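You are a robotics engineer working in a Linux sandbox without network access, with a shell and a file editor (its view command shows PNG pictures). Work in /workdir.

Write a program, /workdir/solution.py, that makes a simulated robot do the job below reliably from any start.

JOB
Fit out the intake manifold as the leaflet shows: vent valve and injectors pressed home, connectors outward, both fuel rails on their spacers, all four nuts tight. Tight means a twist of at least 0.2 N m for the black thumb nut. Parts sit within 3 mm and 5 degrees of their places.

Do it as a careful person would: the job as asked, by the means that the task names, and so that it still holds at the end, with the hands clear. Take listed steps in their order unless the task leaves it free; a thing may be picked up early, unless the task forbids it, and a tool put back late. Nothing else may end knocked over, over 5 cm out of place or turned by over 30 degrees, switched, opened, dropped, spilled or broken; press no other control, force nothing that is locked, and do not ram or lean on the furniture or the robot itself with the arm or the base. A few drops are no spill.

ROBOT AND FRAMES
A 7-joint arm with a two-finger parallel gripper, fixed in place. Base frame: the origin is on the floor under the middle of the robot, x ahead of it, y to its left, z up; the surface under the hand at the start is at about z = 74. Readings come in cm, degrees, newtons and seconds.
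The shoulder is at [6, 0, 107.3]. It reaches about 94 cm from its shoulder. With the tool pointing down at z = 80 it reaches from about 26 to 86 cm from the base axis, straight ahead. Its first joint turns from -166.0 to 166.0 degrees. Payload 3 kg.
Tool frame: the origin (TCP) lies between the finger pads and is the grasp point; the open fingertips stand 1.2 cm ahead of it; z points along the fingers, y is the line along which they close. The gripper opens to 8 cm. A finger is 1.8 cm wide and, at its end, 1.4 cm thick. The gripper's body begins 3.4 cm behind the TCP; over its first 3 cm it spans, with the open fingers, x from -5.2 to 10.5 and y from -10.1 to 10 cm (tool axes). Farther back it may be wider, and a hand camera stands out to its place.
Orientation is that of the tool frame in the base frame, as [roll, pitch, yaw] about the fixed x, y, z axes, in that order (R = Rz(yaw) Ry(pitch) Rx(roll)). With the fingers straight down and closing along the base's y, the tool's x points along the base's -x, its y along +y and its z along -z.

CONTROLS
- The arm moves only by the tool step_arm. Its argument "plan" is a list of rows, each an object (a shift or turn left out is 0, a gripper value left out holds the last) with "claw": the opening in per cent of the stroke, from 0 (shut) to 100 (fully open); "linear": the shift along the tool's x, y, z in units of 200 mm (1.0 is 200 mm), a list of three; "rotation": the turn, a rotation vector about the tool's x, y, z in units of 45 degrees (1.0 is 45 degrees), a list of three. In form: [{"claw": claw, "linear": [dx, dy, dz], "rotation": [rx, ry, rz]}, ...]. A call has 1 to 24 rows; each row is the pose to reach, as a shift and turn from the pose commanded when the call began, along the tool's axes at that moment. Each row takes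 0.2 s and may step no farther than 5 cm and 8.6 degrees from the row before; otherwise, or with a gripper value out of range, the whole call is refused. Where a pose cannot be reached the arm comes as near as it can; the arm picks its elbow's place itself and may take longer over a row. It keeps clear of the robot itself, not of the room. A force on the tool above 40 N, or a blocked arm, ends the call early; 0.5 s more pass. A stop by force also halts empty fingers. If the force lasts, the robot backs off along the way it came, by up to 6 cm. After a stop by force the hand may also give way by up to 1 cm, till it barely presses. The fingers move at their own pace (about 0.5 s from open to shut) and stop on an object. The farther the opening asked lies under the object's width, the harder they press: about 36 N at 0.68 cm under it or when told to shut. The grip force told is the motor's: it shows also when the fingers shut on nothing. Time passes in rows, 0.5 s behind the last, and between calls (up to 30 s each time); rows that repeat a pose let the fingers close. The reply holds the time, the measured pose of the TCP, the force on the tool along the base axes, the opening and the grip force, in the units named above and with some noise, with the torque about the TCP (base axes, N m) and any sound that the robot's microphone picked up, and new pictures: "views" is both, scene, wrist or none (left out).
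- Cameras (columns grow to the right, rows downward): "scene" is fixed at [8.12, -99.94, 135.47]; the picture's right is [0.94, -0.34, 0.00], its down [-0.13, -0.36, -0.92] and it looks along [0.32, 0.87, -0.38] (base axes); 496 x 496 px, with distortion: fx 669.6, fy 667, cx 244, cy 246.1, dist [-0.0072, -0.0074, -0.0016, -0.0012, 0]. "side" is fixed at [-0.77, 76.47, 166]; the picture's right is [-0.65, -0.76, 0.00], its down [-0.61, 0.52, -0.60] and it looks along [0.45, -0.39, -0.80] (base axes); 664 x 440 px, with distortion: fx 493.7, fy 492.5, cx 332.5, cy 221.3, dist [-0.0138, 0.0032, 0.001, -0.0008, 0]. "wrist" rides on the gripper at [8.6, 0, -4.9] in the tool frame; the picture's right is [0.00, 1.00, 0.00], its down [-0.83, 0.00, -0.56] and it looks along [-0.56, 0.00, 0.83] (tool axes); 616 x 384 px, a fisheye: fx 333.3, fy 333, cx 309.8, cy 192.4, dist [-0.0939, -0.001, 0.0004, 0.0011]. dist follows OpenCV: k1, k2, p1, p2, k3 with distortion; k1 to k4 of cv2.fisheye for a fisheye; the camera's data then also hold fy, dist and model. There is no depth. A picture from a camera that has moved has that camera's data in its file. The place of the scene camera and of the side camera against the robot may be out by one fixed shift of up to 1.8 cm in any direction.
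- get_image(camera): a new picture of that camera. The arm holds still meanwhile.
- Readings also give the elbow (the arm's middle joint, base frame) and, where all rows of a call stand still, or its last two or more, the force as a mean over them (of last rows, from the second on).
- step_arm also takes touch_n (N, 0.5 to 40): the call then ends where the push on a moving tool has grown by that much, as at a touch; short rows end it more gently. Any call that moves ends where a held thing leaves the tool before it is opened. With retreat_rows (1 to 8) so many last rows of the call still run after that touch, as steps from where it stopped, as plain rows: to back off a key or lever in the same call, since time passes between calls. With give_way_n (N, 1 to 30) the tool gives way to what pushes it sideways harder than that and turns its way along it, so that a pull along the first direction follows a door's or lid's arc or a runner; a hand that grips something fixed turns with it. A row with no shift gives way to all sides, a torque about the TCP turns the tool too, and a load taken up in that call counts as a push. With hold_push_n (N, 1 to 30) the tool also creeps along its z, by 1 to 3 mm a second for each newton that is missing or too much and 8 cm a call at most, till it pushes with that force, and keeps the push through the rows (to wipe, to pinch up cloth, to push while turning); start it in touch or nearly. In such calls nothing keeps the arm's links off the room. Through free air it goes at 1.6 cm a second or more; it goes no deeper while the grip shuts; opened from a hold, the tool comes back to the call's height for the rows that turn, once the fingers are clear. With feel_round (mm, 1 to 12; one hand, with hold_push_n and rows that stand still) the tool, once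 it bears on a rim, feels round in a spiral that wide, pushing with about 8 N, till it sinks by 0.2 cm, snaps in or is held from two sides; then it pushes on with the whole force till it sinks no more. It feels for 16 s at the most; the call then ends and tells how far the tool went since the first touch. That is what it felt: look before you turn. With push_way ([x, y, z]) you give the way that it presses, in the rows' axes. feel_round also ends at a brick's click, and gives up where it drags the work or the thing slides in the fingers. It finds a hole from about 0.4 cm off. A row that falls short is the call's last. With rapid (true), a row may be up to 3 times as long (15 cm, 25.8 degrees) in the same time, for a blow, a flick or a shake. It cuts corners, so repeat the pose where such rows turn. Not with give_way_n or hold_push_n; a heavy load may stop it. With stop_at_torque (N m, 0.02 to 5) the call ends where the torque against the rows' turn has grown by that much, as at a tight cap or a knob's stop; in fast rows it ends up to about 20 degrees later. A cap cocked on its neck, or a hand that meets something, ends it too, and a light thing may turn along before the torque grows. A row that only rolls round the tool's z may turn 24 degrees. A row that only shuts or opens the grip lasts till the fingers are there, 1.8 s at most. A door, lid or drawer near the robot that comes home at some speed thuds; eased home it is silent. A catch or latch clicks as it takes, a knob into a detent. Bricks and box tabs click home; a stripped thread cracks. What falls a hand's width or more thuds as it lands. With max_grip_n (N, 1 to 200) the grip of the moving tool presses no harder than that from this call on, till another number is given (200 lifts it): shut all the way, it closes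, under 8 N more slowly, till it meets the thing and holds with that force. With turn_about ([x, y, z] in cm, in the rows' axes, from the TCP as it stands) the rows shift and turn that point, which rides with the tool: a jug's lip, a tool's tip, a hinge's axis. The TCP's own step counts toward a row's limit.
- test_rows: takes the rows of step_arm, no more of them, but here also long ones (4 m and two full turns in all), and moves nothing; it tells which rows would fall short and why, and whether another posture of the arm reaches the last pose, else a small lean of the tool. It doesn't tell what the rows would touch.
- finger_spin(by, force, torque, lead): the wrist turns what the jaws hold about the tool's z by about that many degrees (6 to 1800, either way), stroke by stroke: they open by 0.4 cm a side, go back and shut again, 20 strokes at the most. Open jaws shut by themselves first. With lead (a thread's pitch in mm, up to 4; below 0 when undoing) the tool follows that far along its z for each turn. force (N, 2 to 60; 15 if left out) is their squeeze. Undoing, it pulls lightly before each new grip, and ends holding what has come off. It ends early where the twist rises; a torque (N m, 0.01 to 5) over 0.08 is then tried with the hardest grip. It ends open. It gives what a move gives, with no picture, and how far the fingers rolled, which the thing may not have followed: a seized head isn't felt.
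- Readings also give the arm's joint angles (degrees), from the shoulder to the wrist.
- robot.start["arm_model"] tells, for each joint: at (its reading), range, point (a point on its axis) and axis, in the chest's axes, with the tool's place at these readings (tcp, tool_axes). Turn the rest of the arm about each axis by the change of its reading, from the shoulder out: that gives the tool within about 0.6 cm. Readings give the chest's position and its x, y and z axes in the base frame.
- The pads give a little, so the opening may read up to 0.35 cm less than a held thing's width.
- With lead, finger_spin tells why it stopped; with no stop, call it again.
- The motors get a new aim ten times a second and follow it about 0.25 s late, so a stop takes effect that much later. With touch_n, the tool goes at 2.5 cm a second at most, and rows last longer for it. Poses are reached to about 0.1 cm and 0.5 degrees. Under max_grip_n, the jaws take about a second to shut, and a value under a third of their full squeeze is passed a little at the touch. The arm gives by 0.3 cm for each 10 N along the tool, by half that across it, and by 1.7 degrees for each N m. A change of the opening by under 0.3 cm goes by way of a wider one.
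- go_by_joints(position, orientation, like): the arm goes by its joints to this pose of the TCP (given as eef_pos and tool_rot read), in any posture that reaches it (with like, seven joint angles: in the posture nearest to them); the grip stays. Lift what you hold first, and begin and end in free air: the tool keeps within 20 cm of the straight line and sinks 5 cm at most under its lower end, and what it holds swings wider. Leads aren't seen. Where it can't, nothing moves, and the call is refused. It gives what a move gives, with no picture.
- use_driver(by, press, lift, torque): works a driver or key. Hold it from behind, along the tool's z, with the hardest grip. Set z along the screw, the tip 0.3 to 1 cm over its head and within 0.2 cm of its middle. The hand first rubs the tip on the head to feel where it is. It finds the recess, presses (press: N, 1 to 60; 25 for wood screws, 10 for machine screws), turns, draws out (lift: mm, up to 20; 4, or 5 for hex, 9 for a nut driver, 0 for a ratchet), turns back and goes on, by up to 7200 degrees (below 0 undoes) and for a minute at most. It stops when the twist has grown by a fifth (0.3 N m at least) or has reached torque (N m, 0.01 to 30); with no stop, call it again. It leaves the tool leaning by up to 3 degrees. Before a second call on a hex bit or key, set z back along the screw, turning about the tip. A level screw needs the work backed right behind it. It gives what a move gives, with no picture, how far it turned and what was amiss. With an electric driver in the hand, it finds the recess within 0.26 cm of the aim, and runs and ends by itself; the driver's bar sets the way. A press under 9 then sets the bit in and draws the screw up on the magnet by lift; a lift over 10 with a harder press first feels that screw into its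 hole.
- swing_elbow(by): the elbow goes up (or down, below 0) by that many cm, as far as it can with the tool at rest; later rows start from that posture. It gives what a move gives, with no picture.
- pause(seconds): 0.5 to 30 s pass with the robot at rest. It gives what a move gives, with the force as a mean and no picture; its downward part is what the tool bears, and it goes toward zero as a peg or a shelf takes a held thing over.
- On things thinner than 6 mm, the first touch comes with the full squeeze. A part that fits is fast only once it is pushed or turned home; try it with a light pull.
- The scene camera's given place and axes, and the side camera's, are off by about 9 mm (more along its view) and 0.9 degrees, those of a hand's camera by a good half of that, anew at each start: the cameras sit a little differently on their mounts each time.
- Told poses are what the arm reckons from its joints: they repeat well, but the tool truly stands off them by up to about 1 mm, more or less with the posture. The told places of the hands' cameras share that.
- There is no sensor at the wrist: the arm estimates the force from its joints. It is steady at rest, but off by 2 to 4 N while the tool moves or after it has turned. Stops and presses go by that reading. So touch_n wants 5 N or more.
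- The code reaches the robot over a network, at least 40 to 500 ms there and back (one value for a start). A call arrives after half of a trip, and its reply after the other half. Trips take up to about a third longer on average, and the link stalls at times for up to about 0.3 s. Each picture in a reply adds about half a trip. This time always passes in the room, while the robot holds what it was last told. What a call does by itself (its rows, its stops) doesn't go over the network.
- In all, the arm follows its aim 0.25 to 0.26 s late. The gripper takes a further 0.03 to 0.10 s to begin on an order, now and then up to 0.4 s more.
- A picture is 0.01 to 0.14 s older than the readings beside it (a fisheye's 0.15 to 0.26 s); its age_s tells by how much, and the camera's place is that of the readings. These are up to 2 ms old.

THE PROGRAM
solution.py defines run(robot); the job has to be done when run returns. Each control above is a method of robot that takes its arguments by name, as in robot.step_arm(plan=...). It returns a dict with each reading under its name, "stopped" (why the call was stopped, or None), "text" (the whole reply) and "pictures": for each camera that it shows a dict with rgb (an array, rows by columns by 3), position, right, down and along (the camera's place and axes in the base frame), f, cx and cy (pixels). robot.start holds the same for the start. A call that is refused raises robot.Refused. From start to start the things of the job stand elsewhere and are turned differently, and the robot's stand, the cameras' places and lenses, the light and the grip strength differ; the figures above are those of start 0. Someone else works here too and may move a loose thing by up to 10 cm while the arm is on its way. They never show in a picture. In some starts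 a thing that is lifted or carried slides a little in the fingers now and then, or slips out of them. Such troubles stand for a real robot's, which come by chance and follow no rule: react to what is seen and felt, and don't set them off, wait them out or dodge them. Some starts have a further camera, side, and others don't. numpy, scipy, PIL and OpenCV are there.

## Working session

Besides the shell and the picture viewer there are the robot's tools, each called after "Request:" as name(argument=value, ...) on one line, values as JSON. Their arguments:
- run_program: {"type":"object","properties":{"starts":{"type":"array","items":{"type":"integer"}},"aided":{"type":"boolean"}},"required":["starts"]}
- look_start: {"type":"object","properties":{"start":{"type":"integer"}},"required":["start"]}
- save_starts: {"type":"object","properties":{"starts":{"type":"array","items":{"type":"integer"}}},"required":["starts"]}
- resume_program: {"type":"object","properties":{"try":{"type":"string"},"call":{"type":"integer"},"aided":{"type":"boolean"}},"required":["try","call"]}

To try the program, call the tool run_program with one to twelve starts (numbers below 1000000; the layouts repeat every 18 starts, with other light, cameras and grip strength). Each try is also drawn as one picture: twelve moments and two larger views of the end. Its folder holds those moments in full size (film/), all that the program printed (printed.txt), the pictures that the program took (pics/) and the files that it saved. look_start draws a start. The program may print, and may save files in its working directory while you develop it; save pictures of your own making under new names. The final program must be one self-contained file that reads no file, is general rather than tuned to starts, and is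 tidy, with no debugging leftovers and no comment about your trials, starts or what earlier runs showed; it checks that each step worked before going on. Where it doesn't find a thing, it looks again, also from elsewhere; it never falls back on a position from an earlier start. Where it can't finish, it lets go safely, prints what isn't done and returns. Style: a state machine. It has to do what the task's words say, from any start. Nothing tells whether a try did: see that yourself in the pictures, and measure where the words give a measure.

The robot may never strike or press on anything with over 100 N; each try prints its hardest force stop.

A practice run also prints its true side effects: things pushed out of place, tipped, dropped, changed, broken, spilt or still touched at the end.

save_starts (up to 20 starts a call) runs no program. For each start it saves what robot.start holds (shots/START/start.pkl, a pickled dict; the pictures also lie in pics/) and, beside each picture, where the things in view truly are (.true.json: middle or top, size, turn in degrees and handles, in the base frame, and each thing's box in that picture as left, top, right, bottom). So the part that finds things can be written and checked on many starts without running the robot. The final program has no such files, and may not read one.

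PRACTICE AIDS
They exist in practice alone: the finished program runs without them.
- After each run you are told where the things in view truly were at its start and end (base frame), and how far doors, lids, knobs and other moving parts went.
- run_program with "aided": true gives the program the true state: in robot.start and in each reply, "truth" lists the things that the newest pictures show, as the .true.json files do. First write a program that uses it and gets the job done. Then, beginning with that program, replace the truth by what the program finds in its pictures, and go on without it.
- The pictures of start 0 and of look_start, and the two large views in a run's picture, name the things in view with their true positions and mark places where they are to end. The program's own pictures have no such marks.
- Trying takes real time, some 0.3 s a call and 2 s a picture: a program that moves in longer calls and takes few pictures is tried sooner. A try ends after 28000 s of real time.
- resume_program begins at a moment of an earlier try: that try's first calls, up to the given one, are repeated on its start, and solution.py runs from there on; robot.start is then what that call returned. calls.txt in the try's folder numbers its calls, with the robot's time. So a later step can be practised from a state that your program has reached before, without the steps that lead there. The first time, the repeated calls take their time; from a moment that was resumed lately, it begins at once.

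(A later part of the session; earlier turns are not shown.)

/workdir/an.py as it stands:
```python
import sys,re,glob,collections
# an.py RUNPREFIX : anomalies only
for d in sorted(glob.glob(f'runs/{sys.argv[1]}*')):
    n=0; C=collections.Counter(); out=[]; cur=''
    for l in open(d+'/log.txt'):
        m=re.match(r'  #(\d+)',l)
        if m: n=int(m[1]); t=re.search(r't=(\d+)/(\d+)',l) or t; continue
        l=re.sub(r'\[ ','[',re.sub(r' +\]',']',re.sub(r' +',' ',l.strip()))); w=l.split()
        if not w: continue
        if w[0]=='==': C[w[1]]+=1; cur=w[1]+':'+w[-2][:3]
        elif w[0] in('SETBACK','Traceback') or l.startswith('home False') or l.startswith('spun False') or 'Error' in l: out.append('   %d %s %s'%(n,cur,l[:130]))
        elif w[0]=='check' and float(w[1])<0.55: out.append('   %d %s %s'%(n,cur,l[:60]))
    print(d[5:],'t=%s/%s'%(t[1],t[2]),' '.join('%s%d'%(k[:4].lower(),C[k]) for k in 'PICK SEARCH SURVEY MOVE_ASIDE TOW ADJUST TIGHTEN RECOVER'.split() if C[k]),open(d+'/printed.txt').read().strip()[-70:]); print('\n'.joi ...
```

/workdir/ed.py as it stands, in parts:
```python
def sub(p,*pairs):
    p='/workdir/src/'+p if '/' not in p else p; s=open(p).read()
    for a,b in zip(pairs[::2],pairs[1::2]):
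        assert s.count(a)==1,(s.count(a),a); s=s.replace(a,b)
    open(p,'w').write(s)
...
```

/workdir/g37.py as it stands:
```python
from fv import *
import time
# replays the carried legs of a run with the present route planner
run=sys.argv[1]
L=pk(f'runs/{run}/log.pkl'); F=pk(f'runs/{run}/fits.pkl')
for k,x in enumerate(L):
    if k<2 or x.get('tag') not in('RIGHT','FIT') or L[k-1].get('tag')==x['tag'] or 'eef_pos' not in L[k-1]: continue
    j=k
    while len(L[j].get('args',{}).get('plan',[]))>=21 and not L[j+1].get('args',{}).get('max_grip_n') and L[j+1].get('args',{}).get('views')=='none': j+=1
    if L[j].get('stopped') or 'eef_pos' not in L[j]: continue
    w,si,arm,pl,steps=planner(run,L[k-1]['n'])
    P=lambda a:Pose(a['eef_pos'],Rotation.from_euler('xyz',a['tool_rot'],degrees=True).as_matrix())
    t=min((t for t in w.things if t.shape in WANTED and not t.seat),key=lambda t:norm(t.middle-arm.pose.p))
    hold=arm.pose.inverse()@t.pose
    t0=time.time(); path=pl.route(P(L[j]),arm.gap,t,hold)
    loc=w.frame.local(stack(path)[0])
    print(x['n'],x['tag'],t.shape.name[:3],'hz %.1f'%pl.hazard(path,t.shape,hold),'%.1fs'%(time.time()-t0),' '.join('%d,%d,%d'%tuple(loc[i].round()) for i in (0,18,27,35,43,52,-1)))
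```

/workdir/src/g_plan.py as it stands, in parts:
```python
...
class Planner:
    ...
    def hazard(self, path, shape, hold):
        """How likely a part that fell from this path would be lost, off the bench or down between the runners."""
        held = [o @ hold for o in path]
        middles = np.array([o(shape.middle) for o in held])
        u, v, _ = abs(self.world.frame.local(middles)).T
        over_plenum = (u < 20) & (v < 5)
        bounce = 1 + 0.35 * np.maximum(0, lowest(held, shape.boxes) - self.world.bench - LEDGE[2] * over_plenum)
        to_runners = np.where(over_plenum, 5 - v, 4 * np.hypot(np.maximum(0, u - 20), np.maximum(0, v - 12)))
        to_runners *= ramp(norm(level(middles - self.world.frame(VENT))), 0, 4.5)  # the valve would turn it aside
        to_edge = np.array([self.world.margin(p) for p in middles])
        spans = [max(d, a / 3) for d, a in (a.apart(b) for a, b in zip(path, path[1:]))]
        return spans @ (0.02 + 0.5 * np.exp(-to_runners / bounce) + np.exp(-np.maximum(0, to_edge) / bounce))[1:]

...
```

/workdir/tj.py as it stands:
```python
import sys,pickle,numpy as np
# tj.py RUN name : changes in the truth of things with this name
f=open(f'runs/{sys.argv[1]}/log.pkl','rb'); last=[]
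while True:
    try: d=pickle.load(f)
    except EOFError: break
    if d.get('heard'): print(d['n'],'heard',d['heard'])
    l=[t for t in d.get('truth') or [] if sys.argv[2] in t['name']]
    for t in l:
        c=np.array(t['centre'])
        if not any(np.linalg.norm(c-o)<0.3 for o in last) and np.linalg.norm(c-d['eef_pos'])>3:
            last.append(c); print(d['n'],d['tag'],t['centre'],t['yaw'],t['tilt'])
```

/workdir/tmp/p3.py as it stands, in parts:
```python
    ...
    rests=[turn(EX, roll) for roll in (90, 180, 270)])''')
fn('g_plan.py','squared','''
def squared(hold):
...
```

```bash
cd /workdir && python3 - <<'EOF'
from ed import *
sub('g_plan.py','4 * np.hypot(np.maximum(0, u - 20), np.maximum(0, v - 12))','4 * np.hypot(np.maximum(0, u - 18), np.maximum(0, v - 12))')
EOF
./build.sh dev "STOP=lambda job:job.tries[State.RECOVER]>8 or job.tries[State.SURVEY]>2 or job.tries[State.PICK]>10"; python3 g37.py 033_start141 | grep inj
```

```text
2342 solution.py
44 RIGHT inj hz 1.8 1.2s -26,15,5 -17,18,6 -5,18,5 6,18,6 17,18,10 21,10,11 21,1,12
50 FIT inj hz 7.4 1.4s 22,1,12 22,-6,14 22,-13,8 19,-16,9 13,-16,10 6,-16,10 5,-11,13
71 RIGHT inj hz 12.6 1.5s -6,-17,4 0,-16,11 9,-16,11 16,-16,13 21,-14,11 21,-6,12 21,1,12
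77 FIT inj hz 1.6 1.1s 22,1,12 22,3,11 22,6,12 22,9,11 22,11,10 19,11,12 17,11,13
97 RIGHT inj hz 3.3 1.2s -27,-18,5 -26,-2,10 -26,17,7 -11,18,10 5,18,12 21,16,10 21,1,12
103 FIT inj hz 2.5 1.3s 22,1,12 22,9,12 21,18,10 13,18,13 5,18,11 -5,18,9 -5,11,13
124 RIGHT inj hz 2.1 1.5s -32,15,4 -22,18,6 -8,18,10 3,18,11 15,18,10 21,11,13 21,1,12
130 FIT inj hz 8.5 1.4s 22,1,12 22,-2,12 22,-5,12 22,-8,15 22,-11,12 19,-11,13 17,-11,13
149 RIGHT inj hz 2.3 1.4s -43,3,5 -32,12,4 -18,18,8 -4,18,8 10,18,12 21,13,12 21,1,11
161 FIT inj hz 8.8 1.5s 22,-1,11 17,0,15 9,0,19 3,0,19 -4,0,15 -6,-5,15 -6,-11,13
196 RIGHT inj hz 2.4 1.4s -42,-6,4 -34,7,5 -22,18,6 -7,18,10 8,18,10 21,15,11 21,1,11
208 FIT inj hz 3.5 1.4s 22,-1,11 22,9,11 18,16,12 8,16,10 -2,16,13 -13,16,11 -17,11,13
255 RIGHT inj hz 2.3 1.6s -19,17,4 -10,18,9 0,18,6 10,18,8 19,18,8 21,9,13 21,1,11
261 FIT inj hz 2.1 1.5s 22,1,11 22,7,12 22,13,9 19,16,12 13,16,13 6,16,13 6,11,13
294 RIGHT inj hz 2.6 1.5s -45,-6,4 -35,7,5 -23,18,7 -8,18,13 8,18,12 21,14,12 21,1,11
306 FIT inj hz 9.2 1.5s 22,-1,12 15,0,15 5,0,20 -3,0,15 -11,0,15 -17,-4,15 -17,-11,13
```

Request:
run_program(starts=[155,157,158,162,165,166,167,168], aided=true)

```text
start 155: the program ran to its end; ended at 2456 s after 701 calls; force stops 0; side effects: none; picture: runs/034_start155/film.png
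truly, at the start (base frame, cm): rail spacer middle [39.6, -36.1, 75.5], turned -109.0 degrees; rail spacer middle [36.7, -13.1, 75.5], turned 48.0 degrees; rail spacer middle [19.3, -25.8, 75.5], turned 23.0 degrees; rail spacer middle [29.9, -38.0, 76.3], turned -115.0 degrees; fuel rail middle [86.5, -16.2, 75.2], turned 48.0 degrees; fuel rail middle [48.1, -51.8, 75.2], turned -134.0 degrees; fuel injector middle [84.3, 16.0, 74.9], turned -77.0 degrees; fuel injector middle [61.9, 15.8, 74.9], turned 13.0 degrees; fuel injector middle [88.5, 7.0, 74.9], turned -67.0 degrees; fuel injector middle [65.5, -0.2, 77.3], turned -69.0 degrees; fuel injector middle [59.5, 8.4, 75.5], turned 162.0 degrees; fuel injector middle [49.6, -1.0, 74.9], turned 175.0 degrees; fuel injector middle [81.2, -8.2, 74.9], turned -52.0 degrees; fuel injector middle [76.6, 21.5, 74.9], turned 39.0 degrees; black thumb nut middle [29.9, -58.2, 74.8], turned 67.0 degrees; black thumb nut middle [10.1, -44.0, 74.8], turned -132.0 degrees
truly, at the end (base frame, cm): rail spacer middle [50.7, -32.5, 84.5], turned -89.0 degrees; rail spacer middle [39.7, -21.5, 84.5], turned -60.0 degrees; rail spacer middle [66.5, -16.6, 84.5], turned 62.0 degrees; rail spacer middle [55.4, -5.6, 84.5], turned -67.0 degrees; fuel rail middle [46.6, -12.6, 85.6], turned -135.0 degrees; fuel rail middle [59.5, -25.4, 85.6], turned 45.0 degrees; fuel injector middle [56.9, -30.8, 82.3], turned 45.0 degrees; fuel injector middle [49.0, -38.7, 82.3], turned 44.0 degrees; fuel injector middle [64.8, -22.9, 82.3], turned 45.0 degrees; fuel injector middle [33.4, -23.1, 82.3], turned -136.0 degrees; fuel injector middle [41.3, -15.3, 82.3], turned -132.0 degrees; fuel injector middle [57.1, 0.6, 82.3], turned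 -135.0 degrees; fuel injector middle [72.7, -15.0, 82.3], turned 45.0 degrees; fuel injector middle [49.2, -7.3, 82.3], turned -135.0 degrees; black thumb nut middle [66.5, -16.7, 87.6], turned 91.0 degrees; black thumb nut middle [55.4, -5.6, 87.6], turned -64.0 degrees
The manifold is fitted out.

start 157: the program ran to its end; ended at 2490 s after 727 calls; force stops 0; side effects: none; picture: runs/034_start157/film.png
truly, at the start (base frame, cm): rail spacer middle [67.2, -23.2, 75.5], turned -89.0 degrees; rail spacer middle [40.7, -48.1, 75.5], turned -178.0 degrees; rail spacer middle [46.6, -27.6, 75.5], turned 177.0 degrees; rail spacer middle [50.6, -32.9, 76.3], turned -143.0 degrees; fuel rail middle [72.2, 16.8, 75.2], turned -90.0 degrees; fuel rail middle [72.3, -35.8, 75.2], turned -91.0 degrees; fuel injector middle [36.4, 3.0, 74.9], turned -178.0 degrees; fuel injector middle [32.6, 14.2, 74.9], turned 1.0 degrees; fuel injector middle [66.2, 11.4, 74.9], turned 63.0 degrees; fuel injector middle [34.0, 29.1, 74.9], turned 12.0 degrees; fuel injector middle [62.0, 30.1, 74.9], turned -21.0 degrees; fuel injector middle [66.9, 4.1, 74.9], turned -11.0 degrees; fuel injector middle [80.3, 21.2, 74.9], turned 7.0 degrees; fuel injector middle [63.9, 18.3, 74.9], turned 70.0 degrees; black thumb nut middle [36.2, -16.7, 74.8], turned -17.0 degrees; black thumb nut middle [64.1, -33.8, 74.8], turned -50.0 degrees
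truly, at the end (base frame, cm): rail spacer middle [58.8, -17.2, 84.5], turned -85.0 degrees; rail spacer middle [43.2, 5.2, 84.5], turned -110.0 degrees; rail spacer middle [43.2, -17.2, 84.5], turned -172.0 degrees; rail spacer middle [58.8, 5.2, 84.5], turned -100.0 degrees; fuel rail middle [60.1, -6.0, 85.6], turned 90.0 degrees; fuel rail middle [42.0, -6.0, 85.6], turned -90.0 degrees; fuel injector middle [40.0, -22.8, 82.3], turned -90.0 degrees; fuel injector middle [40.0, -11.6, 82.3], turned -90.0 degrees; fuel injector middle [62.0, -22.8, 82.3], turned 90.0 degrees; fuel injector middle [62.0, -0.4, 82.3], turned 90.0 degrees; fuel injector middle [62.0, -11.6, 82.3], turned 90.0 degrees; fuel injector middle [40.0, -0.4, 82.3], turned -91.0 degrees; fuel injector middle [62.0, 10.8, 82.3], turned 90.0 degrees; fuel injector middle [40.0, 10.8, 82.3], turned -92.0 degrees; black thumb nut middle [43.2, -17.2, 87.6], turned 73.0 degrees; black thumb nut middle [58.8, -17.2, 87.6], turned -45.0 degrees
The manifold is fitted out.

start 158: the program ran to its end; ended at 2315 s after 692 calls; force stops 1, the hardest at 40 N; side effects: none; picture: runs/034_start158/film.png
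truly, at the start (base frame, cm): rail spacer middle [73.0, 22.4, 75.5], turned -172.0 degrees; rail spacer middle [53.5, -3.6, 75.5], turned -98.0 degrees; rail spacer middle [65.2, 4.2, 75.5], turned 68.0 degrees; rail spacer middle [67.3, 8.0, 75.5], turned -139.0 degrees; fuel rail middle [47.9, 55.3, 75.2], turned -49.0 degrees; fuel rail middle [83.8, 19.9, 75.2], turned -47.0 degrees; fuel injector middle [31.6, 17.3, 74.9], turned 160.0 degrees; fuel injector middle [10.3, 34.0, 74.9], turned -167.0 degrees; fuel injector middle [14.2, 49.0, 74.9], turned -111.0 degrees; fuel injector middle [17.8, 30.0, 74.9], turned 62.0 degrees; fuel injector middle [35.8, 42.7, 76.8], turned 173.0 degrees; fuel injector middle [27.8, 57.6, 74.9], turned 128.0 degrees; fuel injector middle [24.6, 25.9, 74.9], turned 141.0 degrees; fuel injector middle [39.6, 50.3, 74.9], turned 32.0 degrees; black thumb nut middle [84.6, 9.8, 74.8], turned 167.0 degrees; black thumb nut middle [76.3, 18.0, 74.8], turned 50.0 degrees
truly, at the end (base frame, cm): rail spacer middle [48.5, 34.6, 84.5], turned -149.0 degrees; rail spacer middle [37.5, 23.6, 84.5], turned -5.0 degrees; rail spacer middle [53.4, 7.8, 84.5], turned 89.0 degrees; rail spacer middle [64.3, 18.8, 84.5], turned -114.0 degrees; fuel rail middle [57.3, 27.6, 85.6], turned 135.0 degrees; fuel rail middle [44.5, 14.8, 85.6], turned -45.0 degrees; fuel injector middle [47.1, 9.5, 82.3], turned -45.0 degrees; fuel injector middle [46.9, 40.9, 82.3], turned 135.0 degrees; fuel injector middle [39.2, 17.4, 82.3], turned -45.0 degrees; fuel injector middle [55.0, 1.6, 82.3], turned -45.0 degrees; fuel injector middle [62.7, 25.1, 82.3], turned 136.0 degrees; fuel injector middle [54.8, 33.0, 82.3], turned 134.0 degrees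; fuel injector middle [70.6, 17.2, 82.3], turned 135.0 degrees; fuel injector middle [31.2, 25.3, 82.3], turned -47.0 degrees; black thumb nut middle [48.5, 34.6, 87.6], turned 178.0 degrees; black thumb nut middle [64.3, 18.8, 87.6], turned 42.0 degrees
The manifold is fitted out.

start 162: the program ran to its end; ended at 2263 s after 663 calls; force stops 0; side effects: none; picture: runs/034_start162/film.png
truly, at the start (base frame, cm): rail spacer middle [53.7, 1.7, 75.5], turned 69.0 degrees; rail spacer middle [65.6, -3.4, 75.5], turned -90.0 degrees; rail spacer middle [32.5, -15.7, 75.5], turned -60.0 degrees; rail spacer middle [61.0, -0.4, 75.5], turned -83.0 degrees; fuel rail middle [72.8, 47.8, 75.2], turned -88.0 degrees; fuel rail middle [73.2, 0.5, 75.2], turned -92.0 degrees; fuel injector middle [33.2, 40.2, 74.9], turned -81.0 degrees; fuel injector middle [34.0, 56.7, 74.9], turned 0.0 degrees; fuel injector middle [35.3, 45.8, 74.9], turned 102.0 degrees; fuel injector middle [56.9, 69.8, 74.9], turned -165.0 degrees; fuel injector middle [33.5, 28.7, 74.9], turned 109.0 degrees; fuel injector middle [64.2, 50.1, 74.9], turned 67.0 degrees; fuel injector middle [46.8, 69.3, 74.9], turned 120.0 degrees; fuel injector middle [69.5, 23.9, 74.9], turned 46.0 degrees; black thumb nut middle [55.4, -6.2, 75.6], turned 177.0 degrees; black thumb nut middle [58.8, -25.4, 74.8], turned 117.0 degrees
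truly, at the end (base frame, cm): rail spacer middle [58.8, 12.8, 84.5], turned 104.0 degrees; rail spacer middle [58.8, 35.2, 84.5], turned -52.0 degrees; rail spacer middle [43.1, 35.2, 84.5], turned 26.0 degrees; rail spacer middle [43.2, 12.9, 84.5], turned -59.0 degrees; fuel rail middle [41.9, 24.0, 85.6], turned -90.0 degrees; fuel rail middle [60.1, 24.0, 85.6], turned 90.0 degrees; fuel injector middle [62.0, 29.6, 82.3], turned 90.0 degrees; fuel injector middle [40.0, 7.2, 82.3], turned -90.0 degrees; fuel injector middle [62.0, 7.2, 82.3], turned 90.0 degrees; fuel injector middle [40.0, 40.8, 82.3], turned -90.0 degrees; fuel injector middle [62.0, 18.4, 82.3], turned 90.0 degrees; fuel injector middle [40.0, 29.6, 82.3], turned -90.0 degrees; fuel injector middle [40.0, 18.4, 82.3], turned -90.0 degrees; fuel injector middle [62.0, 40.8, 82.3], turned 90.0 degrees; black thumb nut middle [58.8, 12.8, 87.6], turned 159.0 degrees; black thumb nut middle [43.2, 35.2, 87.6], turned 163.0 degrees
The manifold is fitted out.

start 165: the program ran to its end; ended at 2397 s after 678 calls; force stops 3, the hardest at 40 N; side effects: im nut on the floor; picture: runs/034_start165/film.png
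truly, at the start (base frame, cm): rail spacer middle [3.1, -43.0, 75.5], turned 143.0 degrees; rail spacer middle [-11.7, -65.0, 75.5], turned 65.0 degrees; rail spacer middle [2.3, -81.5, 75.5], turned 135.0 degrees; rail spacer middle [-10.1, -55.9, 75.5], turned 87.0 degrees; fuel rail middle [55.8, -46.2, 75.2], turned -135.0 degrees; fuel rail middle [24.3, -78.0, 75.2], turned -136.0 degrees; fuel injector middle [39.8, -7.6, 74.9], turned 77.0 degrees; fuel injector middle [56.3, -15.0, 74.9], turned 150.0 degrees; fuel injector middle [42.7, -49.8, 74.9], turned -49.0 degrees; fuel injector middle [59.2, -22.9, 74.9], turned 120.0 degrees; fuel injector middle [46.0, -12.4, 74.9], turned 13.0 degrees; fuel injector middle [52.2, -39.4, 74.9], turned 154.0 degrees; fuel injector middle [68.4, -45.4, 74.9], turned -29.0 degrees; fuel injector middle [58.9, -34.4, 74.9], turned -172.0 degrees; black thumb nut middle [18.5, -74.3, 74.8], turned 100.0 degrees; black thumb nut middle [27.1, -67.4, 74.8], turned -56.0 degrees
truly, at the end (base frame, cm): rail spacer middle [11.3, -49.8, 84.5], turned 168.0 degrees; rail spacer middle [27.1, -34.0, 84.5], turned 125.0 degrees; rail spacer middle [38.1, -44.9, 84.5], turned 174.0 degrees; rail spacer middle [22.4, -60.8, 84.5], turned 125.0 degrees; fuel rail middle [18.4, -41.0, 85.6], turned -135.0 degrees; fuel rail middle [31.1, -53.7, 85.6], turned 45.0 degrees; fuel injector middle [28.6, -59.1, 82.3], turned 46.0 degrees; fuel injector middle [20.9, -35.6, 82.3], turned -135.0 degrees; fuel injector middle [28.8, -27.7, 82.3], turned -137.0 degrees; fuel injector middle [5.1, -51.4, 82.3], turned -135.0 degrees; fuel injector middle [13.0, -43.5, 82.3], turned -135.0 degrees; fuel injector middle [20.7,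 -67.0, 82.3], turned 45.0 degrees; fuel injector middle [44.4, -43.3, 82.3], turned 45.0 degrees; fuel injector middle [36.5, -51.2, 82.3], turned 45.0 degrees; black thumb nut middle [22.4, -60.8, 87.6], turned 79.0 degrees; black thumb nut middle [11.3, -49.8, 87.6], turned -114.0 degrees
Not done: 1 x nut

start 166: the program ran to its end; ended at 2352 s after 657 calls; force stops 0; side effects: none; picture: runs/034_start166/film.png
truly, at the start (base frame, cm): rail spacer middle [53.7, 4.9, 75.5], turned -109.0 degrees; rail spacer middle [69.4, 8.9, 76.3], turned 165.0 degrees; rail spacer middle [38.8, 14.3, 75.5], turned -3.0 degrees; rail spacer middle [73.4, 28.2, 75.5], turned 92.0 degrees; fuel rail middle [41.5, 60.2, 75.2], turned 132.0 degrees; fuel rail middle [80.0, 29.8, 75.2], turned -44.0 degrees; fuel injector middle [32.6, 24.9, 74.9], turned 57.0 degrees; fuel injector middle [14.7, 60.1, 74.9], turned 29.0 degrees; fuel injector middle [25.4, 44.0, 74.9], turned 96.0 degrees; fuel injector middle [22.1, 31.2, 74.9], turned 41.0 degrees; fuel injector middle [36.7, 57.5, 74.9], turned -177.0 degrees; fuel injector middle [54.4, 58.5, 74.9], turned -53.0 degrees; fuel injector middle [15.2, 40.1, 74.9], turned -20.0 degrees; fuel injector middle [42.5, 73.8, 74.9], turned 100.0 degrees; black thumb nut middle [76.4, 24.0, 74.8], turned 143.0 degrees; black thumb nut middle [43.8, 10.3, 74.8], turned 60.0 degrees
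truly, at the end (base frame, cm): rail spacer middle [49.8, 18.3, 84.5], turned -95.0 degrees; rail spacer middle [45.0, 45.2, 84.5], turned -146.0 degrees; rail spacer middle [34.0, 34.1, 84.5], turned 18.0 degrees; rail spacer middle [60.8, 29.4, 84.5], turned 102.0 degrees; fuel rail middle [53.7, 38.2, 85.6], turned 135.0 degrees; fuel rail middle [41.0, 25.4, 85.6], turned -45.0 degrees; fuel injector middle [35.6, 28.0, 82.3], turned -45.0 degrees; fuel injector middle [51.4, 12.2, 82.3], turned -45.0 degrees; fuel injector middle [43.3, 51.5, 82.3], turned 136.0 degrees; fuel injector middle [59.1, 35.6, 82.3], turned 135.0 degrees; fuel injector middle [27.7, 35.9, 82.3], turned -45.0 degrees; fuel injector middle [67.0, 27.7, 82.3], turned 135.0 degrees; fuel injector middle [43.5, 20.1, 82.3], turned -45.0 degrees; fuel injector middle [51.2, 43.6, 82.3], turned 135.0 degrees; black thumb nut middle [60.8, 29.4, 87.6], turned 125.0 degrees; black thumb nut middle [49.8, 18.4, 87.6], turned 46.0 degrees
The manifold is fitted out.

start 167: the program ran to its end; ended at 2490 s after 745 calls; force stops 0; side effects: none; picture: runs/034_start167/film.png
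truly, at the start (base frame, cm): rail spacer middle [62.7, -7.1, 75.5], turned 149.0 degrees; rail spacer middle [48.8, 4.7, 75.5], turned -146.0 degrees; rail spacer middle [70.9, -7.0, 75.5], turned -72.0 degrees; rail spacer middle [66.5, 10.8, 74.8], turned -134.0 degrees; fuel rail middle [43.1, 68.3, 75.2], turned -44.0 degrees; fuel rail middle [76.4, 28.9, 75.2], turned -45.0 degrees; fuel injector middle [35.7, 22.7, 74.9], turned -146.0 degrees; fuel injector middle [18.3, 57.1, 74.9], turned -30.0 degrees; fuel injector middle [16.3, 54.5, 74.9], turned -131.0 degrees; fuel injector middle [37.6, 57.8, 74.9], turned 32.0 degrees; fuel injector middle [30.9, 65.4, 74.9], turned 142.0 degrees; fuel injector middle [18.2, 36.6, 74.9], turned 37.0 degrees; fuel injector middle [42.8, 55.8, 74.9], turned 62.0 degrees; fuel injector middle [10.5, 48.4, 74.9], turned -75.0 degrees; black thumb nut middle [74.8, 6.8, 75.6], turned -163.0 degrees; black thumb nut middle [39.8, 14.8, 74.8], turned 24.0 degrees
truly, at the end (base frame, cm): rail spacer middle [64.3, 25.9, 84.5], turned -168.0 degrees; rail spacer middle [53.3, 14.9, 84.5], turned -96.0 degrees; rail spacer middle [37.6, 30.7, 84.5], turned -16.0 degrees; rail spacer middle [48.5, 41.7, 84.5], turned -71.0 degrees; fuel rail middle [57.3, 34.7, 85.6], turned 135.0 degrees; fuel rail middle [44.5, 21.9, 85.6], turned -45.0 degrees; fuel injector middle [62.6, 32.1, 82.3], turned 137.0 degrees; fuel injector middle [39.2, 24.4, 82.3], turned -46.0 degrees; fuel injector middle [47.1, 16.5, 82.3], turned -45.0 degrees; fuel injector middle [46.9, 47.9, 82.3], turned 135.0 degrees; fuel injector middle [55.0, 8.6, 82.3], turned -45.0 degrees; fuel injector middle [54.8, 40.0, 82.3], turned 135.0 degrees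; fuel injector middle [70.6, 24.2, 82.3], turned 135.0 degrees; fuel injector middle [31.3, 32.3, 82.3], turned -45.0 degrees; black thumb nut middle [53.3, 14.9, 87.6], turned -171.0 degrees; black thumb nut middle [37.5, 30.7, 87.6], turned -52.0 degrees
The manifold is fitted out.

start 168: the program ran to its end; ended at 2691 s after 791 calls; force stops 0; side effects: none; picture: runs/034_start168/film.png
truly, at the start (base frame, cm): rail spacer middle [55.5, 5.9, 75.5], turned 46.0 degrees; rail spacer middle [55.2, -21.3, 75.5], turned -106.0 degrees; rail spacer middle [55.1, 10.7, 75.5], turned -74.0 degrees; rail spacer middle [42.7, -10.7, 76.3], turned 109.0 degrees; fuel rail middle [63.3, 36.9, 75.2], turned -91.0 degrees; fuel rail middle [60.9, -7.9, 75.2], turned -89.0 degrees; fuel injector middle [26.2, 27.3, 74.9], turned -174.0 degrees; fuel injector middle [24.2, 47.7, 74.9], turned 65.0 degrees; fuel injector middle [20.4, 28.6, 74.9], turned 67.0 degrees; fuel injector middle [32.8, 36.8, 75.5], turned -106.0 degrees; fuel injector middle [46.5, 57.4, 74.9], turned -143.0 degrees; fuel injector middle [57.1, 19.5, 74.9], turned 162.0 degrees; fuel injector middle [54.9, 56.3, 74.9], turned -73.0 degrees; fuel injector middle [48.6, 40.1, 76.8], turned -174.0 degrees; black thumb nut middle [23.2, -6.3, 74.8], turned -52.0 degrees; black thumb nut middle [22.0, -16.8, 74.8], turned -64.0 degrees
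truly, at the end (base frame, cm): rail spacer middle [48.8, 2.8, 84.5], turned 162.0 degrees; rail spacer middle [33.2, 2.8, 84.5], turned -79.0 degrees; rail spacer middle [33.2, 25.2, 84.5], turned -54.0 degrees; rail spacer middle [48.9, 25.2, 84.5], turned 172.0 degrees; fuel rail middle [32.0, 14.0, 85.6], turned -90.0 degrees; fuel rail middle [50.1, 14.0, 85.6], turned 90.0 degrees; fuel injector middle [30.0, -2.6, 82.3], turned -105.0 degrees; fuel injector middle [30.0, 19.6, 82.3], turned -90.0 degrees; fuel injector middle [52.0, 19.6, 82.3], turned 91.0 degrees; fuel injector middle [52.0, 8.4, 82.3], turned 91.0 degrees; fuel injector middle [30.0, 8.4, 82.3], turned -90.0 degrees; fuel injector middle [52.0, 30.8, 82.3], turned 90.0 degrees; fuel injector middle [30.0, 30.8, 82.3], turned -90.0 degrees; fuel injector middle [52.0, -2.8, 82.3], turned 89.0 degrees; black thumb nut middle [33.2, 2.8, 87.6], turned 6.0 degrees; black thumb nut middle [33.2, 25.2, 87.6], turned -7.0 degrees
Not done: 1 x injector
```

```bash
cd /workdir; python3 an.py 034 2>&1 | grep -v "spun False [0-9.]* None" | cut -c1-200; python3 dr.py 034 | cut -c1-150; grep -n "40 N" runs/034*/log.txt | cut -c1-200
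```

```text
034_start155 t=2456/2950 pick25 sear6 surv1 move4 adju2 tigh8 reco1 The manifold is fitted out.
   176 RIGHT:inj SETBACK the injector is about to roll out of the fingers
034_start157 t=2490/2939 pick26 sear7 surv1 move6 adju1 tigh8 reco2 The manifold is fitted out.
   288 RIGHT:inj SETBACK the injector slipped out
   342 RIGHT:inj SETBACK the injector is about to roll out of the fingers
034_start158 t=2315/2749 pick21 sear2 surv1 move1 adju4 tigh9 The manifold is fitted out.
034_start162 t=2262/2601 pick24 sear5 surv1 move4 tigh8 reco2 The manifold is fitted out.
   44 PICK:inj SETBACK the fingers did not get hold of the injector
   454 FIT:nut SETBACK stopped in row 3: the arm was blocked (arm near the robot's body); the commanded pose is now the measured one
034_start165 t=2397/2682 pick23 sear5 surv4 move3 adju1 tigh4 reco1 Not done: 1 x nut
   578 FIT:nut SETBACK the nut slipped out
   601 TIGHTEN:nut spun False 150.0 the grip shut on nothing [0.31 0.17 -0.28]
   604 TIGHTEN:nut spun False 194.0 the force on the tool passed its limit at 40 N (the readings are from after the stop); the commanded pose is now 
   607 TIGHTEN:nut spun False 200.0 the force on the tool passed its limit at 40 N (the readings are from after the stop); the commanded pose is now 
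   610 TIGHTEN:nut spun False 504.0 it turns too hard, or the strokes slip, at about 0.20 N m [0.03 0.04 0.23]
   623 CHECK:nut check 0.07 [-0.05 -0.08 0.63] [-0.2 0.1 0.] at [-11.1 -7.7 1
034_start166 t=2352/2727 pick24 sear5 surv1 move4 tigh8 The manifold is fitted out.
034_start167 t=2490/2880 pick25 sear6 surv1 move4 adju1 tigh8 reco2 The manifold is fitted out.
   329 FIT:spa home False [-0.15 0.47 4.12]
   336 FIT:spa home False [0.1 0.42 4.18]
   343 FIT:spa home False [0.28 0.27 4.24]
   474 FIT:rai SETBACK the fuel rail slipped out
   524 FIT:nut SETBACK the nut slipped out
034_start168 t=2691/3015 pick24 sear5 surv1 move2 adju6 tigh9 reco7 Not done: 1 x injector
   35 PICK:spa SETBACK the fingers did not get hold of the spacer
   333 ADJUST:inj SETBACK no room above a fitted part
   338 ADJUST:inj SETBACK no room above a fitted part
   343 ADJUST:inj SETBACK no room above a fitted part
   348 ADJUST:inj SETBACK no room above a fitted part
   491 FIT:rai SETBACK the fuel rail slipped out
   581 TIGHTEN:nut SETBACK out of reach, approached as far as the arm can
034_start157 288 RIGHT injector g38 from [-43.4  11.8   4.6] stop [-29.1  16.9   6. ] -> (array([-38.5,  14.5,   0.9]), 90)
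034_start165 578 FIT nut g30 from [-47.8  14.    4.7] stop [-32.2   4.1   7.1] -> ?
034_start167 474 FIT fuel rail g37 from [-33.8  21.4   4.4] stop [-26.2  18.3  17.8] -> (array([-31.6,  22.5,   1.2]), 0)
034_start167 524 FIT nut g35 from [  1.6 -17.3   4.8] stop [ 11.3 -11.8  17.8] -> (array([ 10.6, -15. ,   1.3]), 90)
034_start168 491 FIT fuel rail g44 from [-22.8  21.1   4.6] stop [-23.   13.7  16.7] -> (array([-22.9,  18.3,   2.2]), 90)
runs/034_start158/log.txt:391:  #261 1  t=661/803(0.9) p=[39.13, 17.47, 83.07] F=[-0.7, -0.5, -4.4] gap=4.24/0 stopped in row 1: the force on the tool passed its limit at 40 N (the  {'heard': 'pop'}
runs/034_start165/log.txt:960:  #604 finger_spin {'by': 1800, 'force': 15, 'torque': 0.23, 'lead': 1.0} t=2070/2281(24.0) p=[27.12, -33.93, 88.68] F=[2.0, -0.7, -1.7] gap=0.53/33 the force on the tool
runs/034_start165/log.txt:961:spun False 194.0 the force on the tool passed its limit at 40 N (the readings are from after the stop); the commanded pose is now the measured one [0.02 0.04 0.06]
runs/034_start165/log.txt:964:  #607 finger_spin {'by': 1800, 'force': 15, 'torque': 0.23, 'lead': 1.0} t=2096/2306(23.0) p=[27.14, -33.92, 88.66] F=[-0.3, 3.8, -0.9] gap=0.53/33 the force on the tool
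runs/034_start165/log.txt:965:spun False 200.0 the force on the tool passed its limit at 40 N (the readings are from after the stop); the commanded pose is now the measured one [0.04 0.05 0.04]
runs/034_start165/log.txt:978:  #618 10  t=2179/2383(0.9) p=[27.08, -33.93, 88.6] F=[1.3, 0.9, -1.3] gap=0.53/33 stopped in row 2: the force on the tool passed its limit at 40 N (the  
```

```bash
cd /workdir && python3 ls.py 034_start165 540:604 v | cut -c1-190; python3 tj.py 034_start165 nut | tail -22
```

```text
  #540 15 {touch_n: 7} p=[4.87 -71.52 76.52] F=[1.6 1.1 1.1] gap=3.98/0
  #541 1 {max_grip_n: 3} p=[4.87 -71.51 76.49] F=[.8 1.5 1.4] gap=2.58/4
  #542 1 {max_grip_n: 200} p=[4.86 -71.51 76.49] F=[.7 1.3 1.1] gap=2.52/31
  #543 4 p=[4.87 -73.1 79.13] F=[-.1 1.4 .6] gap=2.52/31
== RIGHT nut t=1728
== FIT nut t=1728
placing c0.0 [-11.18 7.8 12.8] [-11.1 7.7 14.6] h79 p0 r0
  #544 24 p=[44.83 -51.93 87.21] F=[1.5 -1.7 -.2] gap=2.52/31
  #545 7 p=[38.06 -45.01 92.29] F=[2.4 -1.8 .7] gap=2.52/31
  #546 5P p=[38.07 -45.02 90.84] F=[1.7 -1.2 -.5] gap=2.52/31
hold .89 [-.04 .04 -.06] slant -.6 [.06 .78] at [-11.1 7.8 15.9] t1
line up [.04 .1 -.01] [.13 .77]
  #547 3 p=[38.1 -44.83 90.39] F=[-.1 -.9 .8] gap=2.52/31
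line err [-.03 .05 -.17] [-.13 .57 -.24]
  #548 10 {touch_n: 5} p=[38.16 -44.9 89.24] F=[2.3 -1.0 -1.1] gap=2.52/31
home True [.03 -.02 .68]
  #549 1 p=[38.14 -44.9 89.26] F=[1.7 -.4 -.6] gap=3.42/0
  #550 4 p=[38.14 -44.9 94.74] F=[.5 -.4 -1.4] gap=3.42/0
== TIGHTEN nut t=1746
  #551 4 p=[38.16 -44.97 90.98] F=[.5 1.1 -.9] gap=3.92/0
  #552 6 {touch_n: 7} p=[38.11 -44.97 88.51] F=[-.1 -1.2 1.4] gap=3.92/0
  #553 1 {max_grip_n: 3} p=[38.16 -44.92 88.5] F=[1.9 2.1 1.2] gap=2.55/4
  #554 1 {max_grip_n: 200} p=[38.12 -45.01 88.5] F=[1.6 -1.2 -.3] gap=3.84/0
  #555 finger_spin {by: 1800 force: 15 torque: .23 lead: 1.0} p=[38.17 -44.95 88.29] F=[-.5 3.5 1.5] gap=4.00/0 {fingers rolled: 1000.0 strokes: 7}
spun False 1000.0 None [.03 .04 -.33]
  #556 1 p=[38.17 -44.95 88.29] F=[-.4 3.3 1.7] gap=3.81/0
  #557 2 p=[38.17 -45.03 88.63] F=[-1.9 3.7 1.6] gap=3.81/0
  #558 finger_spin {by: 1800 force: 15 torque: .23 lead: 1.0} p=[38.12 -44.96 88.41] F=[-.8 2.1 1.6] gap=3.92/0 {fingers rolled: 930.0 strokes: 6}
spun False 930.0 None [-.02 .03 -.21]
  #559 1 p=[38.12 -44.96 88.41] F=[-.6 1.8 1.8] gap=3.92/0
  #560 2 p=[38.09 -45.0 88.61] F=[-2.2 2.1 2.0] gap=3.92/0
  #561 finger_spin {by: np.float64(1568.6704404151724) force: 15 torque: .23 lead: 1.0} p=[38.19 -44.98 88.53] F=[1.6 -3.2 .4] gap=4.00/0 the twist at the wrist rose to 
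spun True 234.0 the twist at the wrist rose to the torque asked for [.05 .01 -.09]
  #562 1 p=[38.19 -44.98 88.53] F=[1.7 -3.0 .5] gap=3.92/0
  #563 2 p=[38.17 -44.94 88.64] F=[1.2 -2.6 .5] gap=3.92/0
  #564 1 p=[38.16 -44.94 88.63] F=[1.5 -3.0 .6] gap=3.92/0
  #565 1 {max_grip_n: 28} p=[38.16 -44.95 88.63] F=[1.5 -3.1 1.7] gap=2.52/26
  #566 10 p=[38.21 -44.97 88.65] F=[.4 -.5 .9] gap=2.49/24
  #567 1 p=[38.22 -44.97 88.65] F=[-.5 -.3 1.2] gap=3.89/0
  #568 4 p=[38.17 -44.89 93.6] F=[-.6 -.2 -.4] gap=3.89/0
== CHECK nut t=1934
  #569 go_by_joints p=[35.73 -41.66 97.94] F=[.6 -2.6 1.4] gap=3.89/0
  #570 5P p=[35.74 -41.66 97.94] F=[.2 -1.8 1.8] gap=7.95/0
  #571 10P p=[40.71 -48.52 97.84] F=[1.0 -1.6 -1.1] gap=7.95/0
check .71 [-.03 .03 -.11] [-.1 -.5 -.] at [-11.2 7.8 13.5] t0
== CHOOSE nut t=1941
== PICK nut t=1941
  #572 14P p=[68.46 -23.47 82.72] F=[1.6 -3.9 .5] gap=3.95/0
confirm 3 .83 [.02 34.55] at [-47.9 13.9 .8] t0
grasp c0.0 w2.6/4.0 True [-47.9 13.9 1.8] h119 p0 r0
  #573 4 p=[68.46 -23.47 82.72] F=[2.5 -3.8 .5] gap=3.95/0
  #574 15 {touch_n: 7} p=[68.46 -23.47 75.71] F=[-1.7 -.5 -.2] gap=3.95/0
  #575 1 {max_grip_n: 3} p=[68.46 -23.47 75.7] F=[-1.3 -.5 .1] gap=2.55/4
  #576 1 {max_grip_n: 200} p=[68.46 -23.47 75.7] F=[-1.3 -.4 .2] gap=2.49/31
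  #577 4 p=[68.41 -23.46 78.72] F=[-1.1 -1.1 .6] gap=2.49/30
== RIGHT nut t=1957
== FIT nut t=1957
placing c0.0 [-11.18 -7.8 12.8] [-11.1 -7.7 14.6] h79 p0 r0
  #578 24 p=[50.37 -27.47 81.12] F=[-2.1 -.7 1.0] gap=0.00/23 row 11: the held thing left the tool; the commanded pose is
SETBACK the nut slipped out
== RECOVER nut t=1961
  #579 1 p=[50.48 -27.35 81.02] F=[-2.5 .2 -.6] gap=1.01/0
  #580 4 p=[50.47 -27.38 86.57] F=[-1.4 1.2 -1.1] gap=1.01/0
== SEARCH nut t=1964
  #581 14P p=[50.68 -26.22 96.48] F=[-2.1 4.9 -1.1] gap=8.01/0
  #582 go_by_joints p=[49.49 -28.01 96.57] F=[.2 -4.3 -1.2] gap=8.01/0
  #583 5P p=[49.49 -28.01 96.57] F=[.3 -4.5 -1.2] gap=8.01/0
== CHOOSE nut t=1973
== PICK nut t=1973
  #584 9P p=[59.41 -24.44 82.78] F=[.8 -2.9 -.5] gap=4.00/0
confirm 3 .68 [.07 20.69] at [-40.7 8.3 .9] t1
grasp c0.0 w2.6/4.0 True [-40.7 8.3 1.9] h165 p0 r0
  #585 4 p=[59.41 -24.44 82.9] F=[.9 -2.8 -.3] gap=4.00/0
  #586 15 {touch_n: 7} p=[59.44 -24.41 75.86] F=[1.1 -.6 1.1] gap=4.00/0
  #587 1 {max_grip_n: 3} p=[59.43 -24.41 75.84] F=[.5 -.5 .6] gap=2.60/4
  #588 1 {max_grip_n: 200} p=[59.43 -24.4 75.84] F=[.7 -.6 .3] gap=2.52/30
  #589 4 p=[59.4 -24.41 78.9] F=[-.6 -1.2 .3] gap=2.52/30
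== RIGHT nut t=1989
== FIT nut t=1989
placing c0.0 [-11.18 -7.8 12.8] [-11.2 -7.8 14.6] h130 p0 r0
  #590 22 p=[27.14 -33.97 92.45] F=[-1.2 1.4 -.2] gap=2.52/30
  #591 5P p=[27.14 -33.98 90.99] F=[-1.6 2.0 .6] gap=2.52/30
hold .77 [.05 .04 -.1] slant .5 [.07 1.19] at [-11.2 -7.8 16.1] t1
line up [-.02 .04 -.] [.08 1.17]
  #592 3 p=[27.13 -34.02 90.51] F=[-1.9 1.9 -.2] gap=2.52/29
line err [-. -.06 -.01] [-.05 .09 -.07]
  #593 10 {touch_n: 5} p=[27.16 -34.08 90.08] F=[.0 -.9 1.5] gap=2.52/30 row 6: TOUCH aske
  #594 4 {hold_push_n: 8 feel_round: 4 push_way: [.0069812602979615525 -.020941909531356783 .9997563195248295]} p=[27.03 -33.44 89.16] F=[1.7 -.7 .2] gap=1.68/29 row 
felt
home True [-.1 .52 .64]
  #595 1 p=[27.04 -33.44 89.15] F=[1.8 -.6 .3] gap=2.58/0
  #596 4 p=[26.95 -33.58 94.56] F=[.3 -.6 .2] gap=2.58/0
== TIGHTEN nut t=2011
  #597 4 p=[27.12 -33.97 91.14] F=[.4 -1.7 1.3] gap=3.89/0
  #598 6 {touch_n: 7} p=[27.12 -34.0 88.63] F=[.6 .8 -.9] gap=3.89/0
  #599 1 {max_grip_n: 3} p=[27.13 -33.8 88.61] F=[.4 8.7 .0] gap=2.44/4
  #600 1 {max_grip_n: 200} p=[27.11 -33.85 88.61] F=[.9 1.4 -1.8] gap=3.86/0
  #601 finger_spin {by: 1800 force: 15 torque: .23 lead: 1.0} p=[27.41 -33.8 88.34] F=[1.1 -.6 -1.9] gap=0.53/17 the grip shut on nothing {heard: thud thud thud fingers 
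spun False 150.0 the grip shut on nothing [.31 .17 -.28]
  #602 1 p=[27.41 -33.79 88.34] F=[.9 -.3 -1.7] gap=3.84/0
  #603 2 p=[27.11 -33.92 88.6] F=[2.5 -.1 -1.2] gap=3.84/0
  #604 finger_spin {by: 1800 force: 15 torque: .23 lead: 1.0} p=[27.12 -33.93 88.68] F=[2.0 -.7 -1.7] gap=0.53/33 the force on the tool passed its limit at 40 N (the rea
spun False 194.0 the force on the tool passed its limit at 40 N (the readings are from after the stop); the commanded pose is now the measured one [.02 .04 .06]
0 start [18.5, -74.3, 74.8] 100.0 0
0 start [27.1, -67.4, 74.8] -56.0 0
45 heard snap
71 heard snap
99 heard snap
125 heard snap
162 heard snap
195 heard snap
236 heard snap
278 heard snap
305 heard snap
311 heard pop
318 heard snap
319 heard pop
321 heard snap
481 FIT [22.4, -60.8, 88.2] 109.0 0
499 TIGHTEN [22.4, -60.8, 87.6] 79.0 0
515 FIT [11.3, -49.8, 88.2] -83.0 0
534 TIGHTEN [11.3, -49.8, 87.6] -114.0 0
601 heard thud, thud, thud
```

```bash
cd /workdir && python3 fv.py 034_start165 :nut 539:592 300 4; for f in runs/03[234]*/log.txt; do awk -v f=$f '/^== /{s=$3} /^felt/{fl=1} /^home/{ if(fl && s!="injector" && s!="vent") print f,s,$0; fl=0}' $f; done | sed 's/runs.//; s/.log.txt//'; python3 ls.py 033_start138 585:680 s | cut -c1-260
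```

```text
032_start126 spacer home True [-0.07 -0.04  0.11]
032_start129 spacer home True [0.03 0.09 0.18]
032_start129 spacer home True [0.01 0.11 0.08]
032_start129 nut home True [0.01 0.01 0.47]
032_start130 fuel home True [ 0.14 -0.05 -0.03]
032_start130 nut home True [-0.02  0.05  0.5 ]
032_start132 fuel home True [-0.1  -0.01 -0.04]
032_start132 fuel home True [-0.03  0.04  0.16]
032_start132 nut home True [-0.    0.01  0.55]
032_start132 nut home True [-0.02 -0.03  0.54]
032_start136 spacer home True [-0.18  0.31  0.07]
032_start136 nut home True [0.02 0.   0.53]
032_start136 nut home True [-0.05  0.02  0.52]
032_start136 nut home True [-0.02  0.03  0.58]
032_start139 spacer home True [-0.04  0.01  0.06]
032_start139 spacer home True [ 0.04 -0.06  0.09]
032_start139 fuel home True [ 0.1  -0.03 -0.14]
032_start139 nut home True [ 0.06 -0.02  0.54]
033_start135 spacer home True [-0.02  0.02  0.11]
033_start135 fuel home True [-0.15 -0.05 -0.11]
033_start135 nut home True [-0.05  0.03  0.55]
033_start135 nut home True [-0.07  0.03  0.58]
033_start138 spacer home True [-0.08 -0.01  0.15]
033_start138 fuel home True [-0.05 -0.02  0.01]
033_start141 spacer home True [-0.06  0.03  0.12]
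033_start141 spacer home True [ 0.07 -0.07  0.06]
033_start141 fuel home True [-0.05  0.08  0.15]
033_start141 nut home True [-0.03  0.02  0.56]
033_start141 nut home True [ 0.01 -0.    0.55]
033_start145 spacer home True [-0.08  0.35  0.05]
033_start145 nut home True [-0.01  0.06  0.48]
033_start151 spacer home True [ 0.01 -0.02  0.07]
033_start151 spacer home True [ 0.02 -0.05  0.13]
033_start151 fuel home True [ 0.03 -0.03 -0.02]
033_start151 nut home True [-0.04 -0.01  0.53]
033_start151 nut home True [-0.03 -0.01  0.5 ]
033_start152 fuel home True [0.09 0.02 0.04]
033_start152 nut home True [0.14 0.53 0.55]
034_start155 spacer home True [ 0.11 -0.    0.07]
034_start155 fuel home True [0.02 0.05 0.05]
034_start155 fuel home True [ 0.22  0.19 -0.03]
034_start157 fuel home True [-0.01 -0.08  0.01]
034_start157 fuel home True [ 0.1   0.01 -0.05]
034_start157 nut home True [ 0.01 -0.    0.53]
034_start158 spacer home True [0.11 0.07 0.07]
034_start158 fuel home True [0.02 0.03 0.05]
034_start158 nut home True [0.03 0.1  0.48]
034_start162 fuel home True [-0.02 -0.04  0.04]
034_start162 nut home True [-0.    0.04  0.49]
034_start165 spacer home True [0.03 0.01 0.12]
034_start165 fuel home True [0.05 0.1  0.02]
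034_start165 nut home True [-0.1   0.52  0.64]
034_start166 nut home True [-0.    0.03  0.53]
034_start167 spacer home False [-0.15  0.47  4.12]
034_start167 spacer home False [0.1  0.42 4.18]
034_start167 spacer home False [0.28 0.27 4.24]
034_start167 spacer home True [ 0.09 -0.02  0.08]
034_start167 fuel home True [0.11 0.13 0.02]
034_start167 nut home True [-0.03 -0.06  0.5 ]
034_start167 nut home True [0.04 0.01 0.8 ]
034_start168 spacer home True [ 0.03 -0.1   0.06]
034_start168 fuel home True [0.09 0.1  0.07] snap
034_start168 nut home True [0.03 0.04 0.51]
034_start168 nut home True [0.05 0.02 0.55]
034_start168 nut home True [ 0.03 -0.02  0.55]
 C.68 [-.02 .04 -.15] [-.1 .6 -.3] y154.0/-45
585 nut .72[41.1 -11.1 .8] t1 c0.1 p0 >c0.0 | SETBACK the nut slipped out SEARCH
599 nut .81[-2.9 20.4 .7] t175 c14.7 p19 MOVE_ASIDE SEARCH
615 nut .72[-35.4 19.1 .7] t179 c13.8 p-19 MOVE_ASIDE SEARCH
629 nut .76[-38.9 16.8 .8] t0 c0.0 p0 >c0.0 | SETBACK the nut slipped out SEARCH SURVEY
656 nut .86[-11.3 16.4 .8] t0 c0.7 p-9 >c0.1 H.88/10 [-.02 . .79] TIGHTEN | spun False 1210.0 None [-.05 .06 -.38] | spun False 900.0 None [-.03 .11 -.14] | spun True 195.0 the twist at the wrist rose to the torque asked for [-.05 .05 .12]
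```

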